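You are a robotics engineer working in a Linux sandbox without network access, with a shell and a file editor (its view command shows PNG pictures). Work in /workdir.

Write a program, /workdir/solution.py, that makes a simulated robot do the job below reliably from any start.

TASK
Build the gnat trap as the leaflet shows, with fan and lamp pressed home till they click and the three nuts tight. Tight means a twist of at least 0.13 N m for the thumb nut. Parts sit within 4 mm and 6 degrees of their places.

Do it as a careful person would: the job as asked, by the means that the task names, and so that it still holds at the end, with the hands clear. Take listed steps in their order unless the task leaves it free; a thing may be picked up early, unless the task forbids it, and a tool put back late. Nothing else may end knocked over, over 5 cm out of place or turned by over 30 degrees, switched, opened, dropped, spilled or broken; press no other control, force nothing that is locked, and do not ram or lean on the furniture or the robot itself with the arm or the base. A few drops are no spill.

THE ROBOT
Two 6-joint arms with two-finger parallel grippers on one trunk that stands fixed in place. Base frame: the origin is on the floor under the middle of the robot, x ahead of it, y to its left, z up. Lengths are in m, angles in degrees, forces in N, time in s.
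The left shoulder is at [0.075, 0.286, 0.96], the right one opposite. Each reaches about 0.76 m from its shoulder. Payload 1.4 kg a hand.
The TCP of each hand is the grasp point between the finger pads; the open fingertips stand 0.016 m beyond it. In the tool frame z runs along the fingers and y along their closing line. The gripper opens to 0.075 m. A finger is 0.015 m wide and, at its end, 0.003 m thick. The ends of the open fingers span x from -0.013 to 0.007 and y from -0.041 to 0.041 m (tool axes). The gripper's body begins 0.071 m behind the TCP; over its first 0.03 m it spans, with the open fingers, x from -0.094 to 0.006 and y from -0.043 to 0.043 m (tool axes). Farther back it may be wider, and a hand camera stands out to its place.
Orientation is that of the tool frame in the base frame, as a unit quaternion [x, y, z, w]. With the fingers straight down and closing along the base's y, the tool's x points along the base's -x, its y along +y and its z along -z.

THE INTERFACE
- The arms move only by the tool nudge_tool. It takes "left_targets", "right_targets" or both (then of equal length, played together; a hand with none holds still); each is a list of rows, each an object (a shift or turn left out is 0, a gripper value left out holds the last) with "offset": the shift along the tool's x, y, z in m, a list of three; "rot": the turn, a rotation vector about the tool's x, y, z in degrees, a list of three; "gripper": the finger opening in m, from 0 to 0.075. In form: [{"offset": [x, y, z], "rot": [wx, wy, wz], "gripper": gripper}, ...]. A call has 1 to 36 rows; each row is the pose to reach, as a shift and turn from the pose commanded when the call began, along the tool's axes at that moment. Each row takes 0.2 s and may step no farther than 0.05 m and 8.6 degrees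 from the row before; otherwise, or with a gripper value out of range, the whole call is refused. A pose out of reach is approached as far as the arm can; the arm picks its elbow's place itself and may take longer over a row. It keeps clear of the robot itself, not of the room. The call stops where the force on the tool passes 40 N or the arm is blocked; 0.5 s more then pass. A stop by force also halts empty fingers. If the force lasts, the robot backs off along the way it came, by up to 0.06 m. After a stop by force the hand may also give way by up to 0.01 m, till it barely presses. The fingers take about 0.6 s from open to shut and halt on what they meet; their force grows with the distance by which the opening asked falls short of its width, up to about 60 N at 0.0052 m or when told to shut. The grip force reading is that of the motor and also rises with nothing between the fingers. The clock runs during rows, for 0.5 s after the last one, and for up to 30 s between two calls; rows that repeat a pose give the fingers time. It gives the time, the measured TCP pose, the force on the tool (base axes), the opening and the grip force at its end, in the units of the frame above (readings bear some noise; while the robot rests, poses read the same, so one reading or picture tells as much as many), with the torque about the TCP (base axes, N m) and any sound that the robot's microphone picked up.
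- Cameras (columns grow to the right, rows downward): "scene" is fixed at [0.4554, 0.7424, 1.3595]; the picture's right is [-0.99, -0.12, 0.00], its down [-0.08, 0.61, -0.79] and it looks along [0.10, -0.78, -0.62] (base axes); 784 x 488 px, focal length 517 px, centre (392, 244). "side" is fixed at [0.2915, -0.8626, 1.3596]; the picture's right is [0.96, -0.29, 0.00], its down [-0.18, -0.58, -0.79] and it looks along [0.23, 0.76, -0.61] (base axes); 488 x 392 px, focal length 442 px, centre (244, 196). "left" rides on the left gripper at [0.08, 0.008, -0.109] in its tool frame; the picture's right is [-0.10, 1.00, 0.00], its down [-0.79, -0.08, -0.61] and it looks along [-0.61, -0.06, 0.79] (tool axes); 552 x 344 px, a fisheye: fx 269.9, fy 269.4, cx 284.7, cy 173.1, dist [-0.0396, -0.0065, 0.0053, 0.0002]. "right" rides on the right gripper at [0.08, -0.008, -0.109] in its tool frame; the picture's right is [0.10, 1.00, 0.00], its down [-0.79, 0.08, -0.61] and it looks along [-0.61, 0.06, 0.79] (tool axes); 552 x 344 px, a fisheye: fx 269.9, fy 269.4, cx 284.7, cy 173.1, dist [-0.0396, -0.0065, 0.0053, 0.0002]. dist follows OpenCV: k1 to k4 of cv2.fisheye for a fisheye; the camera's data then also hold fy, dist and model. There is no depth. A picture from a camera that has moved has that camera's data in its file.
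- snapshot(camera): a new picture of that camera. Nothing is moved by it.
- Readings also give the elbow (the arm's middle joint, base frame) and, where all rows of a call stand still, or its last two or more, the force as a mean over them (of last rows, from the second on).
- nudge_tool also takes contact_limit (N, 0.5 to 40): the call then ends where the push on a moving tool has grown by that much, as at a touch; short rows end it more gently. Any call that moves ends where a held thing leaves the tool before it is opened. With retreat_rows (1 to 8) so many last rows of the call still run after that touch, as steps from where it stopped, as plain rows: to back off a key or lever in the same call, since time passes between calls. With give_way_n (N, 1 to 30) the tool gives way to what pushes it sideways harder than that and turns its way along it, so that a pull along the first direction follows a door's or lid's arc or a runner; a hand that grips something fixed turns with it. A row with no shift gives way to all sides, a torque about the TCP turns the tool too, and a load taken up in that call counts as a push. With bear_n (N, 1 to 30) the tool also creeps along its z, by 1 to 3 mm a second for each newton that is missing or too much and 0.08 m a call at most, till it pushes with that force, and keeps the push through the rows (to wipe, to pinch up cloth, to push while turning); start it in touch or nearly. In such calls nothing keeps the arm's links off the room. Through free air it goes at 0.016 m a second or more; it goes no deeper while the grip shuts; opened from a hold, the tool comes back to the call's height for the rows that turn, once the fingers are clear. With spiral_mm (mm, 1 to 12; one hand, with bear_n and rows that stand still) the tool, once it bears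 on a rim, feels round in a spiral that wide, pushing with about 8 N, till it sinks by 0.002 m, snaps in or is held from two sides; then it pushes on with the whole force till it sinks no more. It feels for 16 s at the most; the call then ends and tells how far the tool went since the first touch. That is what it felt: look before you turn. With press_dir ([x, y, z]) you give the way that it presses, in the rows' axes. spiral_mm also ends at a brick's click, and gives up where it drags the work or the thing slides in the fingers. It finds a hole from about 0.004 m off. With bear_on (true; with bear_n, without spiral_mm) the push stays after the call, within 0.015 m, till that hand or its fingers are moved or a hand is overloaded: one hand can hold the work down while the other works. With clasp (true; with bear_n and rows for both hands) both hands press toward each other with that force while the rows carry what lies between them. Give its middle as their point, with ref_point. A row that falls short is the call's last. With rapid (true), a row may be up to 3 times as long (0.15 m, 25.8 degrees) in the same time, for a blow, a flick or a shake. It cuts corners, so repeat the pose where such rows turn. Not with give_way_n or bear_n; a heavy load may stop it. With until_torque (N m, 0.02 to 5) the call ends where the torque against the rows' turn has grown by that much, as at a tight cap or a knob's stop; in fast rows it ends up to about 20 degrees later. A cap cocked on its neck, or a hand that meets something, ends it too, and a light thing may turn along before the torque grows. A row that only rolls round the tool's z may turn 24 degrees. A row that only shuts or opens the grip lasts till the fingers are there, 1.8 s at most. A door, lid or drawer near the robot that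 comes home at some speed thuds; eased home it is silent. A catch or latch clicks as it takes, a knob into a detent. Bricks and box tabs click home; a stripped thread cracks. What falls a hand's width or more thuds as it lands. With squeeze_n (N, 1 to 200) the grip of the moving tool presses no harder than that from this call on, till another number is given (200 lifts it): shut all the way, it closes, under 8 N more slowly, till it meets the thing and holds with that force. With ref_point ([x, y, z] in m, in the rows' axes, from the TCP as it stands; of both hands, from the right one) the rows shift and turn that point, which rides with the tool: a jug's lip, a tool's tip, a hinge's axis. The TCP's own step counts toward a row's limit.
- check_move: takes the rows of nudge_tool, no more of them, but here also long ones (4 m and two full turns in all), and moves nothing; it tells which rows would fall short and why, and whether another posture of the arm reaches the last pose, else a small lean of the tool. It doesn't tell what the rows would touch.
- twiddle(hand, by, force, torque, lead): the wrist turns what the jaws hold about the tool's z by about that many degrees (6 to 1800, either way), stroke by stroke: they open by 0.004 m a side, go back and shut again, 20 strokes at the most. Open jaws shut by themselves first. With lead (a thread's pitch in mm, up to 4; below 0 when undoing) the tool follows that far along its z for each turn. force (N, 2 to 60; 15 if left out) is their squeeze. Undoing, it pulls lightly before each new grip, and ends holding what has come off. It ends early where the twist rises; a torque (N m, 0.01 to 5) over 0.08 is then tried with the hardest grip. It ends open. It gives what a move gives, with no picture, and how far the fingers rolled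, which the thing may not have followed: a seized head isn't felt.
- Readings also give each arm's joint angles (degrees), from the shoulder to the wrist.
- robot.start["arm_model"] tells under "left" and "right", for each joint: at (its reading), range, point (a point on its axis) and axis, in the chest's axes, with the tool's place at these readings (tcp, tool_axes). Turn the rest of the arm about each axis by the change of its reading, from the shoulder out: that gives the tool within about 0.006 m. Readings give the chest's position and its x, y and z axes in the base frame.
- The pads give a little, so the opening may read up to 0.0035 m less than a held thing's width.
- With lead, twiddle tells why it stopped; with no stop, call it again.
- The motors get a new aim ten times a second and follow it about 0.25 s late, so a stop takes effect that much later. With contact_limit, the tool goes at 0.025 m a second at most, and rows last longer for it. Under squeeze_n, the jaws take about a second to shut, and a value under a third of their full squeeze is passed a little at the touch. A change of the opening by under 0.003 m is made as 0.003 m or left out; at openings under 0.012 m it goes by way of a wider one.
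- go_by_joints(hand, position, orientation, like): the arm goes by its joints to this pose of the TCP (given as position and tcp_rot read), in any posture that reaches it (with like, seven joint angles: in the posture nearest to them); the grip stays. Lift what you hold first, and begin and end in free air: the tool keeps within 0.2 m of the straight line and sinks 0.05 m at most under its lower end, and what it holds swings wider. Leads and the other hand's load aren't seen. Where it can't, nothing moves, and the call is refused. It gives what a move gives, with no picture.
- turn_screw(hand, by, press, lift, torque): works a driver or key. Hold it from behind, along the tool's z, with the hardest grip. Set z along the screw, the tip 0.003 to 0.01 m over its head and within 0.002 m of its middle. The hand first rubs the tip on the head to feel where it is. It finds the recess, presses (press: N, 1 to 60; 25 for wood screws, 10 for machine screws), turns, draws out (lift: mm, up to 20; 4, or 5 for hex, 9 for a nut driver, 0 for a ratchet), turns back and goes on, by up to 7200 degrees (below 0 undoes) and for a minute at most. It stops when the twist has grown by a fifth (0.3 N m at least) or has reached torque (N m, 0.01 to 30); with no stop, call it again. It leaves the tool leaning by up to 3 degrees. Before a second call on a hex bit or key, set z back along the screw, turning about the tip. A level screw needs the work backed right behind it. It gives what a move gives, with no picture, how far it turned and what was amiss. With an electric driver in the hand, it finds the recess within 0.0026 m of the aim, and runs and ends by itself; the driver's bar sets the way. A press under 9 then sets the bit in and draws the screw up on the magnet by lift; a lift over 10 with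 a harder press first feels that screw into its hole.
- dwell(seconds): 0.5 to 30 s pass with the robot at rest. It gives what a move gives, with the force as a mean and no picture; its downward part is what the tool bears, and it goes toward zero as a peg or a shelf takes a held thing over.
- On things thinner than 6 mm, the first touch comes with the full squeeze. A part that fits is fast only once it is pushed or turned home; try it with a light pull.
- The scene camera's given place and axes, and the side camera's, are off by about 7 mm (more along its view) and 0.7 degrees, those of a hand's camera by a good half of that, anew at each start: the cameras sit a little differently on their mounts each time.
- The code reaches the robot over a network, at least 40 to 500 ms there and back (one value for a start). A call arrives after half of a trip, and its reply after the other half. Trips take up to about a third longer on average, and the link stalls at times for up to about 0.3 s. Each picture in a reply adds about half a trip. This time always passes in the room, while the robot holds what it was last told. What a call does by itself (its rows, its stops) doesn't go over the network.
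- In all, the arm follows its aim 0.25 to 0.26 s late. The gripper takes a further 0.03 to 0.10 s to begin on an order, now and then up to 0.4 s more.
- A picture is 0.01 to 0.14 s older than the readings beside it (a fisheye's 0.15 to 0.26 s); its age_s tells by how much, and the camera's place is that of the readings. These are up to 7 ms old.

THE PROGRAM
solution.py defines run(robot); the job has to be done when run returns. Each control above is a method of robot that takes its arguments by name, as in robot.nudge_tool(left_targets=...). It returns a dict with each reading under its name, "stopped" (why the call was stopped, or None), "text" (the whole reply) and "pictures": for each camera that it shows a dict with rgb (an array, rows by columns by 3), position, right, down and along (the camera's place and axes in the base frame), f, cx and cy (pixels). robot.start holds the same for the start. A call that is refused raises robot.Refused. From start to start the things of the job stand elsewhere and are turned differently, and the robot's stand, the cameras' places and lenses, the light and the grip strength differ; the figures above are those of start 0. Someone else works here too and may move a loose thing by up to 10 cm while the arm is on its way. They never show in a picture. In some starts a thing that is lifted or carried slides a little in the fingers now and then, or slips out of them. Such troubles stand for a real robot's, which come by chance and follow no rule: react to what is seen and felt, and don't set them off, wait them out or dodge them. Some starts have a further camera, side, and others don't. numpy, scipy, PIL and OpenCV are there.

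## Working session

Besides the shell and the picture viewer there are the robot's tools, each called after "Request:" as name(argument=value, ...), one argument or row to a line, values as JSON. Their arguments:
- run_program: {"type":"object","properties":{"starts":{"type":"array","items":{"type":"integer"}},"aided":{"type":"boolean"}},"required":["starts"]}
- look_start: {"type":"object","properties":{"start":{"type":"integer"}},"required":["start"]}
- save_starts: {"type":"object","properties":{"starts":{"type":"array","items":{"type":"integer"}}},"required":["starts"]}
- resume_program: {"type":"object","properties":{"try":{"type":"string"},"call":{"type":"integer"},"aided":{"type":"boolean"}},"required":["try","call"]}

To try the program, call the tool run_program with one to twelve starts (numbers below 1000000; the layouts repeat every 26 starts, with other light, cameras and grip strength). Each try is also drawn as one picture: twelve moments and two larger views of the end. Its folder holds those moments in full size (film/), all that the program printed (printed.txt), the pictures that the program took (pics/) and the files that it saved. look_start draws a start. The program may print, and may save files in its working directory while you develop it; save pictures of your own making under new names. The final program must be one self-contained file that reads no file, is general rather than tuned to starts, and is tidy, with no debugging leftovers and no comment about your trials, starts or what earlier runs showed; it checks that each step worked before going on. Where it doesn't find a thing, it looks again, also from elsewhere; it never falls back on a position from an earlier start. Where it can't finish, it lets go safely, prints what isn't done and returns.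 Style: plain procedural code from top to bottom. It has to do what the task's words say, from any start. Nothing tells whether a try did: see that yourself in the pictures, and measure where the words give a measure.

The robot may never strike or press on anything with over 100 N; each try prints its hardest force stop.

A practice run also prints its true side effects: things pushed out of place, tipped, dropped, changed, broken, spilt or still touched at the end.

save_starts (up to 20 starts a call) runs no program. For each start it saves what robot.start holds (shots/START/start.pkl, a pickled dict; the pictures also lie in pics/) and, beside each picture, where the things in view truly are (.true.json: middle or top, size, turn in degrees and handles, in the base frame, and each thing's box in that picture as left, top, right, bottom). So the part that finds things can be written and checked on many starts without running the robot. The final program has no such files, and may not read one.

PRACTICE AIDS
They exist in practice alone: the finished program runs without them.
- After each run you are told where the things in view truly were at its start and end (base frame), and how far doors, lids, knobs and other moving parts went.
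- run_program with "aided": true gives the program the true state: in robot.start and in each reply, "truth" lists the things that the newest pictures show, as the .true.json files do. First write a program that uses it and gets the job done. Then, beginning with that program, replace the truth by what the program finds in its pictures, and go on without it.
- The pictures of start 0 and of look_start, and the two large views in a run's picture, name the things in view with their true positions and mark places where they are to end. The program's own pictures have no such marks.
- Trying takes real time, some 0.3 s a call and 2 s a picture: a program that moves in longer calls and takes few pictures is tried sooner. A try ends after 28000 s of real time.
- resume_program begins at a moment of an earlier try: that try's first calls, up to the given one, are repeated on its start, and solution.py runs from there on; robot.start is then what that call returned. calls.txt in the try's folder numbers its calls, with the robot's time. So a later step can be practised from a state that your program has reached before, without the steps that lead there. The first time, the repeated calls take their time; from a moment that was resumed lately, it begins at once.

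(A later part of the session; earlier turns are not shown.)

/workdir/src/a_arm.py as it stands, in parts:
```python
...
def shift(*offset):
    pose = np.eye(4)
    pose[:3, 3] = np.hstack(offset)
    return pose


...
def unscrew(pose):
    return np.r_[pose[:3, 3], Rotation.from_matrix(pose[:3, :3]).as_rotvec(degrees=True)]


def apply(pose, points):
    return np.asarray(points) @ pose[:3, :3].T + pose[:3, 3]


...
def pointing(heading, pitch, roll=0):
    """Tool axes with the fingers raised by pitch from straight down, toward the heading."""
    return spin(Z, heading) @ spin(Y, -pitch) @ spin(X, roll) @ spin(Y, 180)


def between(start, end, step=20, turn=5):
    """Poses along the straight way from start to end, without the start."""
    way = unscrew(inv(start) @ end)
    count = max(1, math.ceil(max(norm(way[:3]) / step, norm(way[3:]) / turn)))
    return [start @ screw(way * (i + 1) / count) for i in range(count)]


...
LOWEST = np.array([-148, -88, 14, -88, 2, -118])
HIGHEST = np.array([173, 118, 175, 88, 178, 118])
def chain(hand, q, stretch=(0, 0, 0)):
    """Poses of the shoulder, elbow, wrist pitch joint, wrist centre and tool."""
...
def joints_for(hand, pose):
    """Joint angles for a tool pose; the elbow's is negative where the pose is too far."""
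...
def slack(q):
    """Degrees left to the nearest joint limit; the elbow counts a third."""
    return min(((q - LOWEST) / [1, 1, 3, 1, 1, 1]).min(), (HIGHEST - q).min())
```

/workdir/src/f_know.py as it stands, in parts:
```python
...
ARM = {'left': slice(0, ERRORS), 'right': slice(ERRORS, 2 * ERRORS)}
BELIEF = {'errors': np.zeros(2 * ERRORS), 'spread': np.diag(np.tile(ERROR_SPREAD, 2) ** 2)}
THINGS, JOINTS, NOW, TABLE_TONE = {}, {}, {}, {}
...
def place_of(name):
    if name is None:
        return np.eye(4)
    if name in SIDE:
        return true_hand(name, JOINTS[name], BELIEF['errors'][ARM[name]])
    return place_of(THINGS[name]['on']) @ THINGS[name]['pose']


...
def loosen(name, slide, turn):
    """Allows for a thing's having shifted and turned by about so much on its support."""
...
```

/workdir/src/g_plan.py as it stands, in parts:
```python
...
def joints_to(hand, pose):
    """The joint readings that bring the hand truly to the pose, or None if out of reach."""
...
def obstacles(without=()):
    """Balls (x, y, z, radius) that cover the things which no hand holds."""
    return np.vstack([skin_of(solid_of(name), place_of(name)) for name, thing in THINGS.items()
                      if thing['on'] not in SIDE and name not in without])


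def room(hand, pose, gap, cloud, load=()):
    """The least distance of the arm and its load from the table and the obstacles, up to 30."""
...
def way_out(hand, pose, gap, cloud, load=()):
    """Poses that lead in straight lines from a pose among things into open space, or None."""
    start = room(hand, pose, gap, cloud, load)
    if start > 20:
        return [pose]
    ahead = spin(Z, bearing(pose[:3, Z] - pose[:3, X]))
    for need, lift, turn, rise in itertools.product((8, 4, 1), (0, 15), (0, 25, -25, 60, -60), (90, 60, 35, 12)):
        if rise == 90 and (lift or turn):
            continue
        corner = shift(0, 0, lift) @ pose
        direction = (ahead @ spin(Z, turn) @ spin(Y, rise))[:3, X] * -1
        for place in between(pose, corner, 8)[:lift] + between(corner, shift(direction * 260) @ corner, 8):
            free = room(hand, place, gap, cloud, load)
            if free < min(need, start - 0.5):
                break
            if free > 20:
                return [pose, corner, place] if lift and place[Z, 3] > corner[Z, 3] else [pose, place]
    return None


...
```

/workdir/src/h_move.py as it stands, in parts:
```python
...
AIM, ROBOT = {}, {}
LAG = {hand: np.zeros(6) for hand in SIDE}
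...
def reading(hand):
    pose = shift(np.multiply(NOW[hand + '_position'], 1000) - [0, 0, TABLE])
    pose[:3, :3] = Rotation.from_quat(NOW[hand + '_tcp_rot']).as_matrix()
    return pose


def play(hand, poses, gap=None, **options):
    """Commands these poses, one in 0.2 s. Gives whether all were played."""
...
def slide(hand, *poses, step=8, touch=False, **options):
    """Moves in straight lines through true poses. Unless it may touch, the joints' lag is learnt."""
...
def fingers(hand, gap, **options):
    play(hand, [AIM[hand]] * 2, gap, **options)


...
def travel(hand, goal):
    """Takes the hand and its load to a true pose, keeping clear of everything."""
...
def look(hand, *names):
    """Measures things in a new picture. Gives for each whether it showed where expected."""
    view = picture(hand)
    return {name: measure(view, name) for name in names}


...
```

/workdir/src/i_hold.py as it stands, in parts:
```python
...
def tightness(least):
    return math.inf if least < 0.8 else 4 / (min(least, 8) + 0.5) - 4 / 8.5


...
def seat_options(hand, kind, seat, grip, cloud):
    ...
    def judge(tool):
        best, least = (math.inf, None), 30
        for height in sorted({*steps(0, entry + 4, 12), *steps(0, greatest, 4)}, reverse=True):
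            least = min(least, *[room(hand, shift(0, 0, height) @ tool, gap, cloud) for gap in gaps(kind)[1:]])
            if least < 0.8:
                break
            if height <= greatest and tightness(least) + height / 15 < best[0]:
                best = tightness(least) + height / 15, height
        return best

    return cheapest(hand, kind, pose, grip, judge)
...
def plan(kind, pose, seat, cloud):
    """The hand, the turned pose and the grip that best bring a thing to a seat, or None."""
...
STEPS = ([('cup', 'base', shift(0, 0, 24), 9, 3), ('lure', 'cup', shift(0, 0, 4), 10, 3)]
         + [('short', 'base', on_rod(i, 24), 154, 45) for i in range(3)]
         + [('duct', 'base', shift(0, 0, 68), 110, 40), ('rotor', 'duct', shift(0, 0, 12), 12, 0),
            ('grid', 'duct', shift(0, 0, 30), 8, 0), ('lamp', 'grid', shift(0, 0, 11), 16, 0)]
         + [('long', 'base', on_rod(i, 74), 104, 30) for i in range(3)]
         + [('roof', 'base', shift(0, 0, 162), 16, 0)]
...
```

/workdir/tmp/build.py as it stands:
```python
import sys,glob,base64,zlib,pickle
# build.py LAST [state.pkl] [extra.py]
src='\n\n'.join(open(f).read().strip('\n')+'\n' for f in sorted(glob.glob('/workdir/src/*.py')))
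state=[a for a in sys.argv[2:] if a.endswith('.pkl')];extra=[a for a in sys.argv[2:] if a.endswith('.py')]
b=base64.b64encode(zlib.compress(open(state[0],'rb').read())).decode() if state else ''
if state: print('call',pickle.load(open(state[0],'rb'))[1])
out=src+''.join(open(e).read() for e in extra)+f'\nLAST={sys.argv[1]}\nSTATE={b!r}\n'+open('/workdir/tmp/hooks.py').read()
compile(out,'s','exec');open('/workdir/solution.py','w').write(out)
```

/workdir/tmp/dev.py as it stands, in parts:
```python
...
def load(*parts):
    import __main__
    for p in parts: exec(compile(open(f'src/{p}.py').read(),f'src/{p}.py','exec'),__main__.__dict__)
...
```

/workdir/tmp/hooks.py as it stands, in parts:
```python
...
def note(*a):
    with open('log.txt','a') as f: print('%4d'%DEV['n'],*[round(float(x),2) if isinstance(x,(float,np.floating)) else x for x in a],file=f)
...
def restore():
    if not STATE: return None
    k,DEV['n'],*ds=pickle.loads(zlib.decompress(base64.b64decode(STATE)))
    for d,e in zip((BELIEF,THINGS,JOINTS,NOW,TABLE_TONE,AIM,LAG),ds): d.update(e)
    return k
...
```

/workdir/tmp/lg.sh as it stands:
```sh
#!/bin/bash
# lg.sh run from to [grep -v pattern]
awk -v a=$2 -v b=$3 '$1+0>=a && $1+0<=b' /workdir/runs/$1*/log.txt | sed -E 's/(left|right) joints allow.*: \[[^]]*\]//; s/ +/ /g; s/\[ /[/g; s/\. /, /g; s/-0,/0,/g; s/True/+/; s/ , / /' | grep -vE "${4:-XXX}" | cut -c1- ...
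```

View /workdir/runs/013_start0/film.png

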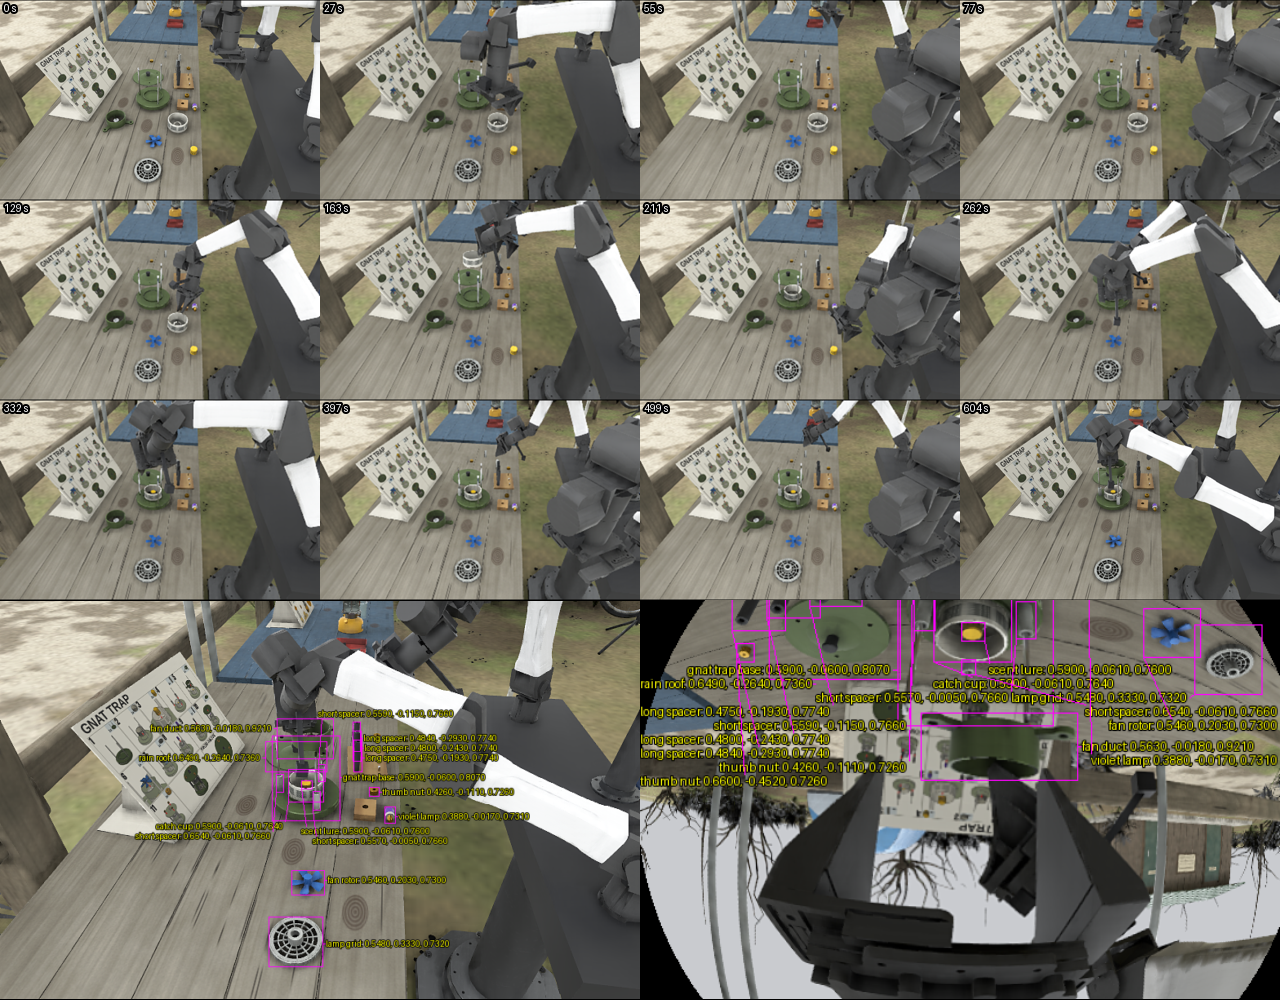

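```bash
cd /workdir; cat tmp/pl.py; cat > tmp/q.py <<'E'
import sys,glob,pickle
src='\n'.join(open(f).read() for f in sorted(glob.glob('/workdir/src/[a-i]*.py')));exec(src)
np.set_printoptions(precision=1,suppress=True,linewidth=200)
k,n,*ds=pickle.load(open('runs/013_start0/state5.pkl','rb'))
for d,e in zip((BELIEF,THINGS,JOINTS,NOW,TABLE_TONE,AIM,LAG),ds): d.update(e)
kind,onto,seat,entry,fall=STEPS[5]
hand,start,grip,end,fall,cost=plan(kind,place_of('duct'),(place_of(onto)@seat,entry,fall),obstacles(['duct']))
for h in (0,50,114): print(h,joints_to(hand,shift(0,0,h)@end@grip), (end@grip)[:3,3])
print(BELIEF['errors'][ARM['left']])
for z in (10,50,90,130,190):
  row=[]
  for p in range(0,91,10):
    ok=[r for r in range(150,800,5) if slack(joints_for('left',shift(60+r,300,z)@pointing(0,p)))>3]
    row.append('%d:%d-%d'%(p,min(ok),max(ok)) if ok else '-')
  print(z,*row)
E
python3 tmp/q.py; cat runs/013_start0/*.txt | grep -i "joints allow" | head -3; python3 - <<'E'
import pickle
s=pickle.load(open('/workdir/shots/0/start.pkl','rb'))
print(s['arm_model']['left'])
E
```

```text
exec(open('tmp/dev.py').read()); load('a_arm','b_cal','c_shapes','d_see','e_find','f_know','g_plan','h_move','i_hold')
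def setup(s):
    THINGS.clear()
    V,x,C,truth=pickle.load(open(f'tmp/cal{s}.pkl','rb'));F=pickle.load(open(f'tmp/found{s}.pkl','rb'))
    BELIEF.update(errors=x,spread=C)
    for h in SIDE: JOINTS[h]=joints_for(h,PARKED[h]);NOW[h+'_finger_gap']=.075
    for kind,pose in F:
        number = [thing['kind'] for thing in THINGS.values()].count(kind) + 1
        put(f'{kind} {number}' if KINDS.count(kind) > 1 else kind, pose, None, resting_spread(pose, 1, 1))
def pitch_of(T): return round(math.degrees(math.atan2(math.hypot(*T[:2,2]),-T[2,2])))
0 [ 25.3  67.6  48.8  12.5  55.5 -29.8] [619.1 -35.3  99.6]
50 [ 25.3  64.6  43.1  21.1  55.5 -29.8] [619.1 -35.3  99.6]
114 [ 25.3  68.8  20.2  39.8  55.5 -29.8] [619.1 -35.3  99.6]
[ -1.1   0.6  -0.9   3.8   1.    2.4   0.    0.1   0.7   0.7   0.7  -2.4  -2.1  -0.2  -0.5   0.   -0.   -0.    0.    3.1  -0.3 -10.1  -0.4   0.5  -0.2  -0.    0.   -0.   -0.    0.   -0. ]
10 0:150-490 10:150-530 20:160-575 30:205-615 40:240-655 50:265-685 60:355-715 70:450-730 80:530-740 90:605-740
50 0:150-485 10:150-530 20:150-570 30:195-615 40:240-650 50:275-690 60:310-715 70:415-740 80:510-750 90:590-750
90 0:150-480 10:150-520 20:150-565 30:160-610 40:220-650 50:270-685 60:305-720 70:365-740 80:480-755 90:570-760
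130 0:150-470 10:150-515 20:150-555 30:150-600 40:150-645 50:240-680 60:295-715 70:330-745 80:430-760 90:545-770
190 0:150-440 10:150-490 20:150-535 30:150-580 40:150-625 50:150-670 60:185-705 70:300-740 80:345-760 90:470-770
{'at': [43.19, 15.19, 0.0, 85.13, 79.26, 90.05, 42.97], 'range': [[-148.0, 173.0], [-88.0, 118.0], [0.0, 0.0], [2.0, 175.0], [-88.0, 88.0], [2.0, 178.0], [-118.0, 118.0]], 'point': [[0.06, 0.3, -0.0409], [0.0746, 0.2863, 0.0], [0.0746, 0.2863, 0.0], [0.125, 0.2389, 0.2548], [0.3086, 0.0666, 0.2699], [0.3378, 0.0392, 0.1962], [0.3092, 0.0661, 0.1606]], 'axis': [[0.0, 0.0, -1.0], [0.6845, 0.7291, 0.0], [0.0, 0.0, 0.0], [0.6845, 0.7291, 0.0], [0.6845, 0.7291, 0.0], [0.729, -0.6844, 0.0074], [-0.006, 0.0044, 1.0]], 'slides': [False, False, False, False, False, False, False], 'tcp': [0.266, 0.0657, 0.0294], 'tool_axes': [[-1.0, 0.0038, -0.006], [0.0038, 1.0, -0.0043], [0.006, -0.0044, -1.0]]}
```

```bash
cd /workdir; python3 - <<'E'
import re
def sub(f,a,b):
    s=open(f).read();assert a in s,(f,a);open(f,'w').write(s.replace(a,b))
sub('src/a_arm.py','''    """Degrees left to the nearest joint limit; the elbow counts a third."""
    return min(((q - LOWEST) / [1, 1, 3, 1, 1, 1]).min(), (HIGHEST - q).min())''','''    """Degrees left to the nearest joint limit; 2.5 mm left to the full stretch count as one."""
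    bend = math.radians(q[2] - LOWEST[2])
    return min(np.delete(q - LOWEST, 2).min(), (HIGHEST - q).min(), 26 * bend ** 2 if bend > 0 else 40 * bend)''')
sub('src/g_plan.py','''    if start > 20:
        return [pose]
''','''    if start > 20 or start == -99:
        return [pose] if start > 20 else None
''')
sub('src/i_hold.py','''        best, least = (math.inf, None), 30
''','''        best, least = (math.inf, None), 30
        top = joints_to(hand, shift(0, 0, entry + 4) @ tool)
        if top is None or slack(top) < 3:
            return best
''')
sub('src/i_hold.py','''best = tightness(least) + height / 15, height
        return best
''','''best = tightness(least) + height / 15, height
        return best[0] + max(0, 8 - slack(top)) / 8, best[1]
''')
E
python3 tmp/q.py | head -3; python3 tmp/build.py 13 runs/013_start0/state5.pkl
```

```text
0 [ 28.8  58.9  64.1   3.6  76.5 -12.9] [610.1 -21.8 100.2]
50 [ 28.8  55.   59.6  11.9  76.5 -12.9] [610.1 -21.8 100.2]
114 [ 28.7  53.4  48.1  25.1  76.5 -13. ] [610.1 -21.8 100.2]
call 262
```

Request:
resume_program(
  try="013_start0",
  call=262,
)

```text
start 0: the program ran to its end; ended at 1221 s after 326 calls; force stops 0; side effects: none; picture: runs/014_start0/film.png
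truly, at the start (base frame, m): gnat trap base middle [0.59, -0.06, 0.807], turned -90.0 degrees; catch cup middle [0.46, 0.103, 0.74], turned 2.0 degrees; scent lure middle [0.392, 0.234, 0.732], turned -13.0 degrees; fan duct middle [0.708, 0.113, 0.737], turned 91.0 degrees; lamp grid middle [0.548, 0.333, 0.732], turned -15.0 degrees; rain roof middle [0.649, -0.264, 0.736], turned -104.0 degrees; short spacer middle [0.495, -0.413, 0.742], turned 0.0 degrees; long spacer middle [0.475, -0.193, 0.774], turned -85.0 degrees; short spacer middle [0.579, -0.531, 0.742], turned -17.0 degrees; long spacer middle [0.48, -0.243, 0.774], turned -85.0 degrees; short spacer middle [0.483, -0.49, 0.742], turned 88.0 degrees; long spacer middle [0.484, -0.293, 0.774], turned -85.0 degrees; fan rotor middle [0.546, 0.203, 0.73], turned 84.0 degrees; violet lamp middle [0.388, -0.017, 0.731], turned -166.0 degrees; thumb nut middle [0.426, -0.111, 0.726], turned -22.0 degrees; thumb nut middle [0.66, -0.452, 0.726], turned 13.0 degrees
truly, at the end (base frame, m): gnat trap base middle [0.59, -0.06, 0.807], turned -90.0 degrees; catch cup middle [0.59, -0.061, 0.764], turned -29.0 degrees; scent lure middle [0.59, -0.061, 0.76], turned -62.0 degrees; fan duct middle [0.583, -0.047, 0.805], turned 30.0 degrees; lamp grid middle [0.592, -0.061, 0.828], turned -29.0 degrees; rain roof middle [0.59, -0.06, 0.898], turned -90.0 degrees; short spacer middle [0.558, -0.005, 0.766], turned 48.0 degrees; long spacer middle [0.655, -0.06, 0.838], turned -87.0 degrees; short spacer middle [0.559, -0.115, 0.766], turned 24.0 degrees; long spacer middle [0.559, -0.005, 0.838], turned -62.0 degrees; short spacer middle [0.654, -0.061, 0.766], turned 124.0 degrees; long spacer middle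 [0.559, -0.116, 0.838], turned -61.0 degrees; fan rotor middle [0.59, -0.06, 0.81], turned 92.0 degrees; thumb nut middle [0.426, -0.111, 0.726], turned -22.0 degrees; thumb nut middle [0.66, -0.452, 0.726], turned 13.0 degrees; thumb nut middle [0.424, -0.389, 0.726], turned -161.0 degrees
```

```bash
cd /workdir; tmp/lg.sh 014 262 440 'see'
```

```text
 262 == step 5 real 78 cpu 0
 262 plan duct left 50 40.0 4.4
 263 l 2 t567 z280.4 F [0.2 0.1 0.8] T0.01 gap17.0/0 
 264 l 24 t573 z94.7 F [-3.8 -1.2 0.7] T-0.02 gap17.0/0 
 266 l 14 t577 z93.0 F [4.5 -1.3 -0.3] T-0.02 gap17.0/0 
 268 l 7 t580 z47.6 F [-4.7 0.9 1.2] T-0.01 gap17.0/0 
 270 l 2 t582 z44.6 F [3.6 -1.3 -0.8] T0.01 gap17.0/0 
 271 l 2 t585 z44.2 F [-0.9 0.2 -0.5] T0.03 gap4.5/31 {'squeeze_n': 30} 
 272 l 2 t586 z45.7 F [4.9 -2.1 -0.6] T-0.01 gap4.5/31 
 274 l 4 t589 z67.9 F [5.7 -1.4 -1, ] T0.04 gap4.5/31 
 275 l 24 t594 z243.5 F [-5.4 3.3 -1.9] T0.00 gap4.5/32 
 277 r 2 t597 z279.5 F [-0.1 0.6 0.3] T-0.05 gap75.0/0 
 278 r 18 t601 z262.8 F [0.8 -0.1 -0.1] T-0.01 gap75.0/0 
 280 l 2 t603 z243.5 F [-1.7 1.2 -0.7] T0.01 gap4.5/31 
 281 l 3 t605 z228.1 F [3.4 -1.4 0.3] T0.03 gap4.5/31 
 283 miss [-2.1 2, 3.2 0.4 0.6 0.6]
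 284 l 2 t608 z223.2 F [3.8 -0.8 0.2] T0.05 gap4.5/31 
 286 miss [-1.4 1.1 -2.2 0.4 0.5 0.3]
 287 l 2 t610 z223.2 F [8.3 -5.5 0.3] T0.05 gap4.5/31 
 288 l 3 t612 z218.3 F [1, -0.3 -0.1] T0.02 gap4.5/31 
 288 down 102 [-0.4 0.3 0.9 0.2 0.2 0, ]
 289 l 4 t613 z211.4 F [-3.2 1.7 -0.7] T0.01 gap4.5/31 
 289 down 96 [-0.3 0.4 0, 0.2 0.2 0, ]
 290 l 5 t615 z190.9 F [1.7 -0.7 -0.7] T0.01 gap4.5/31 
 290 down 75 [-0.3 0.5 0.5 0.2 0.1 -0.1]
 291 l 6 t617 z165.5 F [1.2 0.2 -0.7] T0.01 gap4.5/31 
 291 down 50 [-0.8 0.8 0.3 0.2 0.2 0, ]
 292 l 3 t619 z156.3 F [0.4 -0.4 -0.7] T0.03 gap4.5/31 
 292 down 40.0 [-0.8 0.4 1, 0.1 0, -0.1]
 293 at [0.3 0.3 41.9 0.1 -0.8 0.4]
 294 l 2 t621 z156.3 F [3.2 -0.6 -0.1] T0.05 gap12.5/0 
 295 l 4 t623 z179.7 F [0.7 0.4 -0.2] T0.03 gap12.5/0 
 296 l 30 t630 z278.4 F [0.6 -0.4 -0.3] T-0.04 gap12.5/0 
 297 seated [0.1 0.2 1.1 0.1 -0.4 0.2]
 298 r 18 t635 z280.5 F [0.3 -0.7 0.5] T-0.03 gap75.0/0 
 298 == step 6 real 152 cpu 4
 298 plan rotor left 45 0.0 2.9
 299 l 2 t638 z279.0 F [-0.2 -0.6 -0.6] T0.02 gap29.5/0 
 300 l 31 t646 z84.5 F [-2.7 1.3 0.7] T0.01 gap29.5/0 
 302 l 26 t652 z78.8 F [0.1 -0.6 -1.4] T0.00 gap29.5/0 
 304 l 7 t656 z38.4 F [-1.8 0.2 2, ] T-0.03 gap29.5/0 
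 306 l 2 t658 z38.3 F [-0.8 0.8 -1, ] T-0.02 gap29.5/0 
 307 l 2 t660 z38.3 F [0.5 -0.5 0.2] T-0.02 gap14.5/30 {'squeeze_n': 30} 
 308 l 2 t661 z44.2 F [1.3 -1.5 -1.4] T0.03 gap14.5/30 
 310 l 3 t664 z60.8 F [0, -0.3 -1.9] T0.00 gap14.5/29 
 311 l 27 t670 z164.6 F [-5.2 4.6 -1.4] T0.02 gap14.5/30 
 313 r 2 t672 z280.6 F [-0.1 -0.8 0.1] T0.01 gap75.0/0 
 314 r 24 t678 z202.3 F [-3.6 0.8 -0.8] T-0.01 gap75.0/0 
 316 l 2 t680 z162.9 F [3.1 -3.7 1.3] T0.00 gap14.5/29 
 317 l 4 t682 z134.1 F [3.1 -3.4 -0.9] T0.00 gap14.5/30 
 319 miss [0, 2.4 1.8 0.3 0.1 0.3]
 320 l 2 t684 z132.8 F [2.3 -2.6 -0.9] T0.05 gap14.5/30 
 322 miss [0.8 0.4 0.6 -0.1 -0.3 0.1]
 323 l 2 t687 z132.8 F [2.4 -1.5 -1, ] T0.04 gap14.5/30 
 324 l 4 t689 z127.1 F [1.1 1.2 0.8] T-0.01 gap14.5/29 
 324 down 4 [-0.3 -1.3 3, -0.2 -0.3 0, ]
 325 l 3 t690 z136.8 F [4.2 -3.2 0.3] T0.01 gap14.5/29 
 327 miss [0.6 -1.4 4.7 -0.9 -0.1 -1.3]
 328 l 2 t693 z133.1 F [3.6 -3, 0.4] T-0.04 gap14.5/30 
 329 l 5 t696 z124.1 F [-6.9 5.9 0.8] T0.00 gap14.5/29 
 329 down 4 [-0.4 -0.3 0.4 0, 0.1 -0.2]
 330 l 3 t697 z120.3 F [2.5 -3.3 1.3] T0.01 gap14.5/29 
 330 down 0.0 [-0.1 -0.9 0.6 0, 0.1 -0.2]
 331 at [-0.2 -1, 0.6 -0.8 -1.4 -0.3]
 332 l 3 t699 z119.3 F [1.9 -3, 3.4] T-0.02 gap14.5/29 
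 332 press [1.4 -0.8 -0.4 -0.9 -1.8 -0.1]
 333 l 3 t701 z118.8 F [2.5 -4, 4.7] T0.01 gap14.5/30 
 333 press [2.2 -0.3 -0.9 -0.7 -2.1 0, ]
 334 l 3 t702 z118.1 F [0.9 -1.6 8.1] T0.03 gap14.5/29 
 334 press [2.7 0, -1.5 -0.7 -2.3 0.2]
 335 l 3 t704 z117.0 F [-1.5 -1.9 10.8] T0.02 gap14.5/29 
 335 press [3.1 0.2 -2.6 -0.6 -2.6 0.4]
 336 l 3 t705 z116.0 F [-3.6 -0.3 13.4] T0.00 gap14.5/29 
 336 press [3, -0.1 -3.6 -0.7 -2.8 0.4]
 337 l 3 t707 z115.5 F [-4.7 -0.1 14, ] T0.00 gap14.5/29 
 337 press [3, 0.2 -4.1 -0.7 -2.9 0.4]
 338 l 3 t708 z114.7 F [-5.8 -0.8 17.5] T0.00 gap14.5/29 
 338 press [3.3 0.3 -4.8 -0.6 -3.2 0.5]
 340 l 1 t710 z119.3 F [4.7 -4.5 2.7] T-0.03 gap14.5/29 
 341 l 2 t712 z115.3 F [4, -2.1 0, ] T-0.01 gap21.5/0 
 342 l 6 t714 z162.5 F [-2.5 1.9 -0.9] T-0.03 gap21.5/0 
 343 l 34 t722 z280.2 F [-1, -1.6 -0.6] T0.02 gap21.5/0 
 344 seated [0.5 -0.4 1.2 0.4 0, 0, ]
 345 r 24 t728 z280.0 F [1, -0.6 0.7] T-0.02 gap75.0/0 
 345 == step 7 real 283 cpu 9
 345 plan grid left 45 0.0 1.9
 346 l 2 t732 z280.3 F [-1.5 -1, -0.7] T-0.01 gap40.5/0 
 347 l 28 t738 z85.6 F [-2.7 -0.3 1.3] T-0.01 gap40.5/0 
 349 l 26 t745 z83.6 F [2.2 -0.2 -1.1] T-0.01 gap40.5/0 
 351 l 7 t748 z38.0 F [-0.7 -0.4 1, ] T-0.01 gap40.5/0 
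 353 l 2 t750 z37.3 F [-0.7 0.4 0.4] T-0.02 gap40.5/0 
 354 l 2 t752 z37.1 F [0.2 0.4 -0.1] T0.06 gap23.5/30 {'squeeze_n': 30} 
 355 l 2 t753 z41.0 F [0.6 -0.3 -2.2] T-0.02 gap23.5/30 
 357 l 4 t757 z63.6 F [0.3 0, -1, ] T0.04 gap23.5/30 
 358 l 36 t765 z248.5 F [5.8 -6, 1.2] T0.05 gap23.5/30 
 359 l 2 t766 z235.8 F [3.2 -3.1 0.5] T0.03 gap23.5/30 
 361 r 2 t768 z280.0 F [0, -0.5 0, ] T-0.04 gap75.0/0 
 362 r 24 t774 z192.2 F [-0.7 -0.2 1.2] T-0.01 gap75.0/0 
 364 l 2 t777 z235.9 F [-2.1 1.3 -1.5] T-0.01 gap23.5/30 
 365 l 12 t780 z148.2 F [-7, 6.4 -0.9] T0.04 gap23.5/30 
 367 miss [-0.4 -0.6 3.5 -0.1 0, 0.1]
 368 l 2 t783 z145.7 F [-0.8 0.7 1.6] T0.02 gap23.5/30 
 370 miss [-0.3 -0.5 1.1 0, 0, 0.1]
 371 l 2 t786 z145.7 F [-0.3 -0.1 0.7] T-0.01 gap23.5/30 
 372 l 5 t788 z137.1 F [0.9 -0.8 0.6] T0.03 gap23.5/30 
 372 down 0.0 [0.2 0.8 0.4 0, 0, 0.1]
 373 at [0.3 1, 0.1 0, -0.2 0.2]
 374 l 2 t790 z136.6 F [0.7 -0.7 0.5] T0.03 gap30.5/0 
 375 l 8 t793 z200.6 F [-4.3 2.6 -1.5] T0.00 gap30.5/0 
 376 l 31 t800 z280.2 F [1.6 0.8 0.5] T0.00 gap30.5/0 
 377 seated [-0.3 0.1 -1.4 0, -0.1 0, ]
 378 r 24 t806 z279.7 F [-0.3 0, -1.1] T0.02 gap75.0/0 
 378 == step 8 real 359 cpu 15
 378 plan lamp left 80 0.0 1.8
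 379 l 2 t808 z280.5 F [-0.4 -0.3 -0.2] T0.00 gap33.5/0 
 380 l 31 t815 z83.9 F [0.6 0, 0, ] T0.01 gap33.5/0 
 382 l 9 t819 z62.6 F [-3, 3.9 1.2] T-0.02 gap33.5/0 
 384 l 7 t822 z21.3 F [-2.6 2.3 0.7] T0.05 gap33.5/0 
 386 l 2 t824 z20.9 F [-3.3 3, 0.2] T0.02 gap33.5/0 
 387 l 2 t826 z20.6 F [-2.9 4.9 1.7] T0.01 gap19.9/28 {'squeeze_n': 30} 
 388 l 2 t827 z23.7 F [-0.6 0.2 -1, ] T0.01 gap19.9/28 
 390 l 5 t830 z53.7 F [-1.9 2.3 0, ] T-0.01 gap19.9/28 
 391 l 33 t837 z223.8 F [-1.8 1.7 0.6] T0.02 gap19.9/28 
 393 r 2 t839 z280.0 F [0.5 -0.1 0.1] T-0.01 gap75.0/0 
 394 r 24 t845 z211.1 F [5.8 -1, 0.5] T0.06 gap75.0/0 
 396 l 2 t847 z223.4 F [-0.9 1.3 -1.7] T-0.01 gap19.9/27 
 397 l 6 t849 z181.4 F [0.6 0.2 1.3] T0.00 gap19.9/28 
 399 miss [1.4 -0.9 2.9 0.2 -0.4 -0.2]
 400 l 2 t852 z179.8 F [0.9 0, 1, ] T0.02 gap19.9/28 
 402 miss [1, -1.1 1.1 0.2 0, -0.2]
 403 l 2 t855 z179.5 F [-0.8 0, 1.3] T0.06 gap19.9/28 
 404 l 4 t856 z169.5 F [-2.4 3.1 0.5] T0.01 gap19.9/28 
 404 down 8 [0.2 0.1 -1.3 0.1 0.1 0.2]
 405 l 4 t858 z163.4 F [-1.5 0.1 1.5] T-0.02 gap19.9/28 
 405 down 0.0 [0.6 0.3 0.6 0, -0.2 0.3]
 406 at [1.5 0.8 1.1 0.7 -0.8 0.3]
 407 l 3 t860 z162.9 F [-1.2 0.3 3.1] T-0.01 gap19.9/28 
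 407 press [2.1 0.6 0.6 0.4 -1.3 0.3]
 408 l 3 t862 z162.6 F [-0.8 0.3 3.2] T0.01 gap19.9/28 
 408 press [2.8 0.3 0.2 0.2 -1.8 0.3]
 409 l 3 t863 z162.2 F [-2.9 2.3 4.5] T-0.04 gap19.9/28 
 409 press [3.9 0, -0.2 0, -2.2 0.4]
 410 l 3 t865 z161.9 F [-2.7 1.9 4.9] T-0.01 gap19.9/28 
 410 press [4.7 -0.4 -0.5 -0.2 -2.5 0.4]
 411 l 3 t866 z161.6 F [-4.8 3, 6.2] T-0.01 gap19.9/28 
 411 press [5.4 -0.2 -0.8 -0.4 -3.1 0.5]
 412 l 3 t868 z161.4 F [-6.4 4.7 6, ] T-0.02 gap19.9/28 
 412 press [7.4 -0.6 -1, -0.8 -3.8 0.7]
 413 l 3 t869 z161.3 F [-4.1 0.7 6.6] T0.01 gap19.9/28 
 413 press [8.1 -0.1 -1, -1.1 -4.3 1, ]
 415 l 1 t871 z164.8 F [-0.9 -1.1 -1.9] T0.04 gap19.9/28 
 416 l 2 t872 z162.9 F [-0.9 0.1 0.8] T-0.01 gap24.9/0 
 417 l 8 t875 z224.5 F [0.9 -1.6 -2, ] T0.00 gap24.9/0 
 418 l 32 t882 z281.7 F [-0.6 -1.4 -0.4] T0.02 gap24.9/0 
 419 seated [1.1 0.2 0, -0.2 0.6 0, ]
 420 r 24 t889 z280.4 F [1.7 0, 1, ] T0.01 gap75.0/0 
 420 == step 9 real 474 cpu 19
 420 plan long 1 right 55 0.0 0.9
 421 r 2 t894 z281.1 F [-0.3 0.7 0.3] T0.01 gap30.0/0 
 422 r 17 t899 z175.8 F [-0.1 -0.5 1.3] T0.00 gap30.0/0 
 424 r 33 t907 z140.5 F [-1.9 0.5 -0.2] T0.02 gap30.0/0 
 426 r 10 t911 z76.5 F [0.3 0.5 1.1] T-0.02 gap30.0/0 
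 428 r 2 t912 z76.7 F [-0.3 -0.9 -1.1] T0.02 gap30.0/0 
 429 r 2 t914 z77.1 F [0.8 0.9 0.3] T-0.04 gap14.9/26 {'squeeze_n': 30} 
 430 r 5 t916 z101.5 F [0.1 -1.1 -1.8] T0.01 gap14.9/26 
 432 r 25 t923 z268.4 F [-2.5 0.1 -0.4] T0.01 gap14.9/26 
 434 l 2 t926 z281.4 F [2.4 0.2 0.7] T-0.02 gap74.9/0 
 435 l 23 t931 z274.2 F [3.8 0.1 1.2] T0.01 gap74.9/0 
 437 r 2 t933 z263.5 F [4.3 1.8 0.4] T0.02 gap14.9/26 
 438 r 3 t935 z249.6 F [4.6 0.6 -0.4] T-0.04 gap14.9/26 
 440 miss [1.1 -0.4 2, 0, 0.3 -0.3]
```

View /workdir/runs/014_start0/film.png

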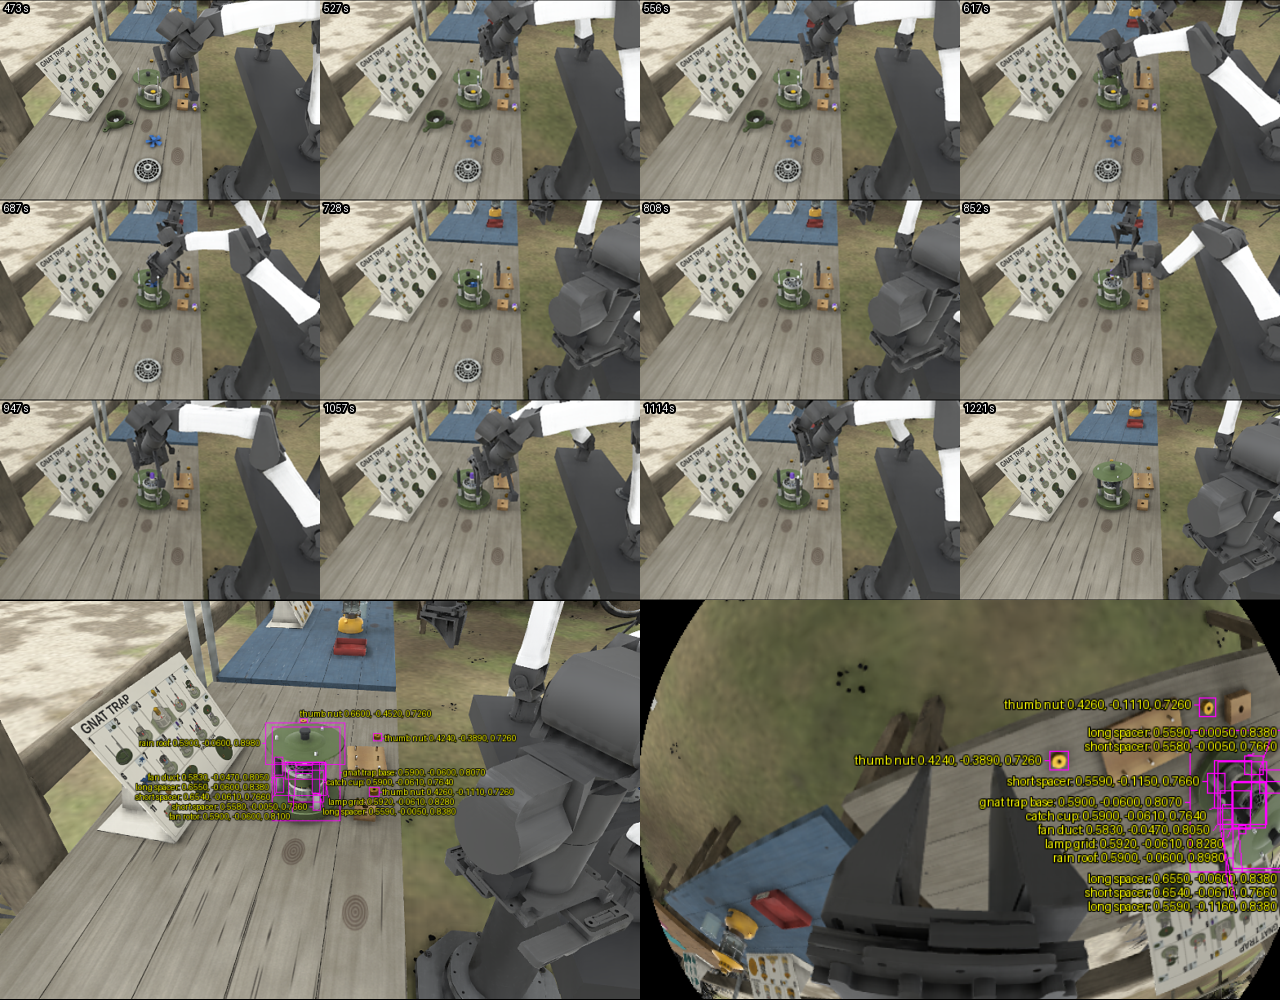

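```bash
cd /workdir; ls runs/014_start0 | head -30; grep -n -i -E "click|sound|thud|hear" runs/01[134]*/*.txt | head; sed -n '330,336p' runs/014_start0/calls.txt | cut -c1-400; tmp/lg.sh 014 440 600 'see| [lr] [0-9]+ t' ; ls tmp/*.png lib pics | head -60
```

```text
calls.txt
film
film.png
log.txt
over.pkl
pics
printed.txt
solution.py
state10.pkl
state11.pkl
state12.pkl
state13.pkl
state5.pkl
state6.pkl
state7.pkl
state8.pkl
state9.pkl
330 697.0 s nudge_tool
331 697.5 s snapshot
332 699.3 s nudge_tool
333 700.8 s nudge_tool
334 702.3 s nudge_tool
335 703.8 s nudge_tool
336 705.2 s nudge_tool
 440 miss [1.1 -0.4 2, 0, 0.3 -0.3]
 443 miss [0.8 -0.5 -0.4 -0.1 0.3 -0.3]
 445 down 96 [0, 0, -0.6 -0.1 -0.1 0.2]
 446 down 90 [0.2 0.3 0.7 0, -0.2 0.1]
 447 down 69 [0.4 0.7 3.2 0.1 -0.3 0.2]
 450 miss [1.4 -0.1 2.2 0, -0.3 0.5]
 452 down 96 [-0.5 0.1 0.6 0, -0.1 0.1]
 453 down 90 [0.2 0.2 2.1 0, -0.2 0, ]
 454 down 69 [-0.3 0.3 2.5 0, 0, 0.1]
 457 miss [0, -0.7 0.3 0, -0.1 0.3]
 459 down 96 [-0.3 0.3 0.8 -0.1 0, 0, ]
 460 down 90 [0.1 0.5 1.1 -0.1 -0.1 0, ]
 461 down 69 [-0.1 -0.4 1.6 -0.1 0, -0.1]
 462 down 44 [0.1 -0.3 1.6 -0.1 0, -0.1]
 463 down 14 [0.4 0.6 1.7 -0.1 0, 0, ]
 464 down 0.0 [0.5 0.3 2.2 -0.1 0, -0.1]
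 465 at [0.9 0.6 2.2 -0.2 0, 0, ]
 469 seated [1, 0.5 -0.8 -0.2 0.1 0, ]
 470 == step 10 real 597 cpu 24
 470 plan long 2 right 40 0.0 0.6
 490 miss [0.1 -2.3 3, -0.1 0.5 -0.6]
 493 miss [0.8 -0.9 0.3 0.1 0.1 -0.3]
 495 down 96 [-0.6 1.1 1.2 -0.1 0, 0.3]
 496 down 90 [-0.8 0.5 1.3 -0.1 0.1 0.3]
 497 down 69 [-0.2 0.1 2.8 -0.1 -0.2 0.2]
 500 miss [1.8 -0.2 4.1 0, -0.2 -0.1]
 502 down 96 [-0.5 0.2 1.4 0, 0.1 -0.1]
 503 down 90 [-1.2 0, 0.1 0, 0.3 0, ]
 504 down 69 [-0.4 -0.1 1.7 0, -0.1 -0.1]
 505 down 44 [0, 0, 2.2 0, -0.2 0, ]
 506 down 14 [-0.1 0.1 1.7 0, -0.2 0, ]
 507 down 0.0 [0, 0, 2.4 0, -0.3 0, ]
 508 at [1, 0.4 2.7 0.1 0.4 0, ]
 512 seated [0.5 0, 0.5 0.2 -0.2 0, ]
 513 == step 11 real 689 cpu 27
 513 plan long 3 right 30 0.0 0.4
 533 miss [-1, -0.8 4.5 -0.2 0.1 -0.1]
 536 miss [0.7 -0.8 1.6 -0.2 0, 0, ]
 538 down 96 [-0.3 0, -2, -0.1 -0.1 0, ]
 539 down 90 [0.1 -0.1 0, -0.1 -0.2 0.1]
 540 down 69 [-0.2 -0.1 -1.2 0, -0.2 0, ]
 541 down 44 [0.1 -0.5 0.2 -0.1 -0.3 0, ]
 542 down 14 [0.3 -0.7 1.3 -0.1 -0.4 0, ]
 543 down 0.0 [0.7 -0.2 0.7 -0.1 -0.4 0, ]
 544 at [1.3 -0.6 0.9 0.1 -0.5 0, ]
 548 seated [0.6 -0.3 3.6 0, -0.2 0, ]
 549 == step 12 real 774 cpu 30
 549 plan roof right 45 0.0 0.6
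 571 miss [0, 2.4 5, 0.5 0.1 0.2]
 574 miss [0.3 0.9 0.6 0.4 0, 0.3]
 576 down 8 [-0.3 -3.9 5.3 -1.1 0.2 0.1]
 579 miss [-1, 0.1 0.6 0.8 -0.2 1.3]
 581 down 8 [0.3 0.1 1.7 0, 0, 0.3]
 582 down 0.0 [0.3 -0.1 2.7 -0.1 0, 0.3]
 583 at [0.1 0.2 2.2 0.2 1.4 0.5]
 587 seated [0.1 0.1 1, -0.1 0.7 0, ]
 588 == step 13 real 880 cpu 34
tmp/a.png
tmp/b.png
tmp/mask_left.png
tmp/mask_right.png
tmp/sheet0.png
tmp/sheet12.png
tmp/sheet18.png
tmp/sheet24.png
tmp/sheet6.png

lib:
kin.py
mv0.py

pics:
```

```bash
cd /workdir; cat > tmp/x1.py <<'E'

def jacobian(hand, q):
    pose = chain(hand, q)[-1]
    moves = np.array([unscrew(inv(pose) @ chain(hand, q + step)[-1]) for step in np.eye(6) * 1e-3]).T / 1e-3
    return np.kron(np.eye(2), pose[:3, :3]) @ moves

def torques(hand):
    J=jacobian(hand,JOINTS[hand])
    return J[:3].T@NOW[hand+'_wrist_force']*0.0573+J[3:].T@NOW[hand+'_torque']

def press_test(hand,name,top):
    fingers(hand,0)
    target=apply(place_of(name),[0,0,top])
    cloud=obstacles()
    best=None
    for pitch in range(0,70,5):
        for heading in range(-90,91,5):
            P=shift(target+[0,0,3])@pointing(heading,pitch)@shift(-4,0,-16)
            q=joints_to(hand,P)
            if q is not None and slack(q)>5 and room(hand,P,0,cloud)>1.5:
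                c=abs(q[4]-90)+abs(q[5])
                if best is None or c<best[0]: best=c,P,heading,pitch
        if best: break
    P=best[1];note('press pose',best[2:])
    travel(hand,shift(0,0,10)@P)
    look(hand,'base',name)
    target=apply(place_of(name),[0,0,top])
    P=shift(target)@pointing(*best[2:])@shift(-4,0,-16)
    slide(hand,shift(0,0,3)@P)
    slide(hand,shift(0,0,-1)@P,touch=True)
    q0=joints_for(hand,AIM[hand]);J=jacobian(hand,q0)
    KP=np.array([80,80,80,10,10,10])
    for f in (0,3,6,10,14,18,22,26,30,35,40,45):
        tau=J[:3].T@[0,0,-f]*0.0573
        q=q0+np.degrees(tau/KP)
        ok=play(hand,between(AIM[hand],chain(hand,q)[-1],10,3)+[chain(hand,q)[-1]]*2)
        note('f',f,'dq',q-joints_for(hand,reading(hand)),'tau',np.round(torques(hand),2).tolist(),'at',unscrew(inv(P)@place_of(hand)),NOW['text'][-150:].replace('\n','|') if f==0 or not ok else '')
        if not ok or 'click' in NOW['text']: break
    look(hand,'base',name)
    play(hand,between(AIM[hand],chain(hand,q0)[-1],10,3))
    slide(hand,shift(0,0,15)@P,touch=True)
    loosen(name,1,1)
    look(hand,'base',name)
    note(THINGS[name]['pose'][:3,3])

def run(robot):
    ROBOT['robot'] = robot
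    NOW.update(robot.start)
    k=restore()
    press_test('left',*{7:('rotor',20),9:('lamp',47)}[k])
E
python3 tmp/build.py 13 runs/014_start0/state7.pkl tmp/x1.py
```

```text
call 345
```

Request:
resume_program(
  try="014_start0",
  call=345,
)

```text
start 0: the program ran to its end; ended at 756 s after 15 calls; force stops 1, the hardest at 41 N; side effects: none; picture: runs/015_start0/film.png
truly, at the start (base frame, m): gnat trap base middle [0.59, -0.06, 0.807], turned -90.0 degrees; catch cup middle [0.46, 0.103, 0.74], turned 2.0 degrees; scent lure middle [0.392, 0.234, 0.732], turned -13.0 degrees; fan duct middle [0.708, 0.113, 0.737], turned 91.0 degrees; lamp grid middle [0.548, 0.333, 0.732], turned -15.0 degrees; rain roof middle [0.649, -0.264, 0.736], turned -104.0 degrees; short spacer middle [0.495, -0.413, 0.742], turned 0.0 degrees; long spacer middle [0.475, -0.193, 0.774], turned -85.0 degrees; short spacer middle [0.579, -0.531, 0.742], turned -17.0 degrees; long spacer middle [0.48, -0.243, 0.774], turned -85.0 degrees; short spacer middle [0.483, -0.49, 0.742], turned 88.0 degrees; long spacer middle [0.484, -0.293, 0.774], turned -85.0 degrees; fan rotor middle [0.546, 0.203, 0.73], turned 84.0 degrees; violet lamp middle [0.388, -0.017, 0.731], turned -166.0 degrees; thumb nut middle [0.426, -0.111, 0.726], turned -22.0 degrees; thumb nut middle [0.66, -0.452, 0.726], turned 13.0 degrees
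truly, at the end (base frame, m): gnat trap base middle [0.59, -0.06, 0.807], turned -90.0 degrees; catch cup middle [0.59, -0.061, 0.764], turned -29.0 degrees; scent lure middle [0.59, -0.061, 0.76], turned -62.0 degrees; fan duct middle [0.581, -0.046, 0.805], turned 30.0 degrees; lamp grid middle [0.548, 0.333, 0.732], turned -15.0 degrees; rain roof middle [0.649, -0.264, 0.736], turned -104.0 degrees; short spacer middle [0.558, -0.005, 0.766], turned 48.0 degrees; long spacer middle [0.475, -0.193, 0.774], turned -85.0 degrees; short spacer middle [0.559, -0.115, 0.766], turned 25.0 degrees; long spacer middle [0.48, -0.243, 0.774], turned -85.0 degrees; short spacer middle [0.654, -0.061, 0.766], turned 124.0 degrees; long spacer middle [0.484, -0.293, 0.774], turned -85.0 degrees; fan rotor middle [0.589, -0.059, 0.809], turned 93.0 degrees; violet lamp middle [0.388, -0.017, 0.731], turned -166.0 degrees; thumb nut middle [0.426, -0.111, 0.726], turned -22.0 degrees; thumb nut middle [0.66, -0.452, 0.726], turned 13.0 degrees
```

```bash
cd /workdir; W=420 tmp/lg.sh 015 0 9999; cat tmp/ov.py
```

```text
 346 l 2 t730 z280.3 F [0.2 0, -0.3] T0.04 gap0.0/0 
 346 press pose (-10, 40)
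 347 l 31 t737 z173.5 F [5.7 -3.7 -0.4] T-0.01 gap0.0/0 
 348 l 5 t739 z142.0 F [2.9 -2.2 1.2] T-0.01 gap0.0/0 
 349 see l base + 0.67 369 [1.4 -1.3 1.1 -0.1 -0.2 0.1] chi 4
 349 see l rotor + 0.65 92 [-0.1 -0.1 -0.7 -0.5 -0.5 -0.4] chi 5
 350 l 3 t742 z132.1 F [7.8 -5.6 -1, ] T0.01 gap0.0/0 
 351 l 2 t743 z130.8 F [2, -1.2 1.6] T-0.01 gap0.0/0 
 352 l 3 t744 z130.7 F [0.7 -1.3 1.3] T-0.05 gap0.0/0 
 352 f 0 dq [0.1 -0.3 0.6 -0.3 0.1 0.3] tau [0.47, -0.89, -0.72, -0.38, -0.14, 0.0] at [-1.8 -0.5 0.1 0.1 -0.2 0, ] turn about the tool's z of: [140.0, -100.0]|chest position: [0.0002, -0.0001, 0.9599]|chest axes: [[1.0, 0.0, 0.0], [0.0, 1.0, 0.0], [0.0, 0.0, 1.0]]
 353 l 5 t746 z125.6 F [-0.7 -0.1 13.7] T0.00 gap0.0/0 
 353 f 3 dq [-0.1 1, 0.4 2.7 -1.3 0.2] tau [0.31, -8.29, -4.92, -1.48, 0.32, -0.06] at [1.7 0.7 3.6 -0.7 -0.4 0.1] 
 354 l 5 t748 z119.9 F [-6.9 2.8 22.1] T-0.01 gap0.0/0 heard: snap
 354 f 6 dq [-0.2 1.7 1.4 4.7 -2.1 0.4] tau [1.09, -12.7, -6.59, -1.14, 0.43, -0.1] at [6.1 2.2 7, -1.3 0, 0.5] 
 355 l 6 t750 z107.0 F [-10.7 3.4 33.8] T0.02 gap0.0/0 
 355 f 10 dq [-0.3 2.8 1.7 7.6 -3, 0.3] tau [2.13, -19.28, -9.97, -1.72, 0.65, -0.13] at [17.3 4.3 13.7 -2.1 1.2 1.1] 
 356 l 6 t752 z123.4 F [-2.1 2.8 6.8] T-0.03 gap0.0/0 stops so far: 1, the hardest at 41 N stopped in row 3 (left hand): the force on the tool passed its limit at 41 N (the readings are from after the stop); the commanded pose is now the measured one
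 356 f 14 dq [-0.4 5.7 1.9 14.7 -4.9 0.6] tau [-0.67, -3.83, -1.83, -0.19, 0.47, -0.18] at [-2.9 0.3 10.9 -1.7 -3.2 0.1] n row 3 (left hand): the force on the tool passed its limit at 41 N (the readings are from after the stop); the commanded pose is now the measured one
 357 see l base + 0.57 411 [-0.2 2.7 -0.2 0.1 0.2 0.1] chi 11
 357 see l rotor False 0.42 45 [0, 0, -0.1 0, 0, 0.1] chi 0
 358 l 2 t753 z127.6 F [-1.8 3.6 3.2] T0.01 gap0.0/0 stops so far: 1, the hardest at 41 N
 359 l 4 t755 z131.1 F [-0.1 0.1 0.3] T0.02 gap0.0/0 stops so far: 1, the hardest at 41 N
 360 see l base + 0.72 430 [0.2 -2, -0.1 -0.1 -0.1 0, ] chi 7
 360 see l rotor + 0.69 58 [-0.2 0, -1.4 0.3 0.6 -1.9] chi 5
 360 [0.2 -0.3 11.6]
# ov.py run call[:zoom] ... : pictures with the fitted outlines, cropped round the last thing measured
exec(open('/workdir/tmp/dev.py').read())
run=glob.glob('/workdir/runs/'+sys.argv[1]+'*')[0];O,PICS=pickle.load(open(run+'/over.pkl','rb'));ims=[]
for a in sys.argv[2:]:
    n,z=(list(map(float,a.split(':')))+[1])[:2];n=int(n)
    o=[e for e in O if e[0]==n];im=cv2.imdecode(PICS[n],1)
    c=o[-1][3].mean(0) if z>1 and o and len(o[-1][3]) else np.array([275.5,171.5])
    A=np.array([[z,0,275.5-z*c[0]],[0,z,171.5-z*c[1]]]);im=cv2.warpAffine(im,A,(552,344),flags=cv2.INTER_CUBIC)
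    for e,col in zip(o[::-1],((0,0,255),(0,255,255),(255,255,0),(255,0,255))*3):
        for p in e[3]@A[:,:2].T+A[:,2]: cv2.circle(im,tuple(np.int32(p*16)),10,col,-1,cv2.LINE_AA,4)
    cv2.putText(im,a,(5,20),0,.6,(255,255,255),2);ims.append(im)
mont(ims,min(len(ims),2),'/workdir/tmp/a.png')
```

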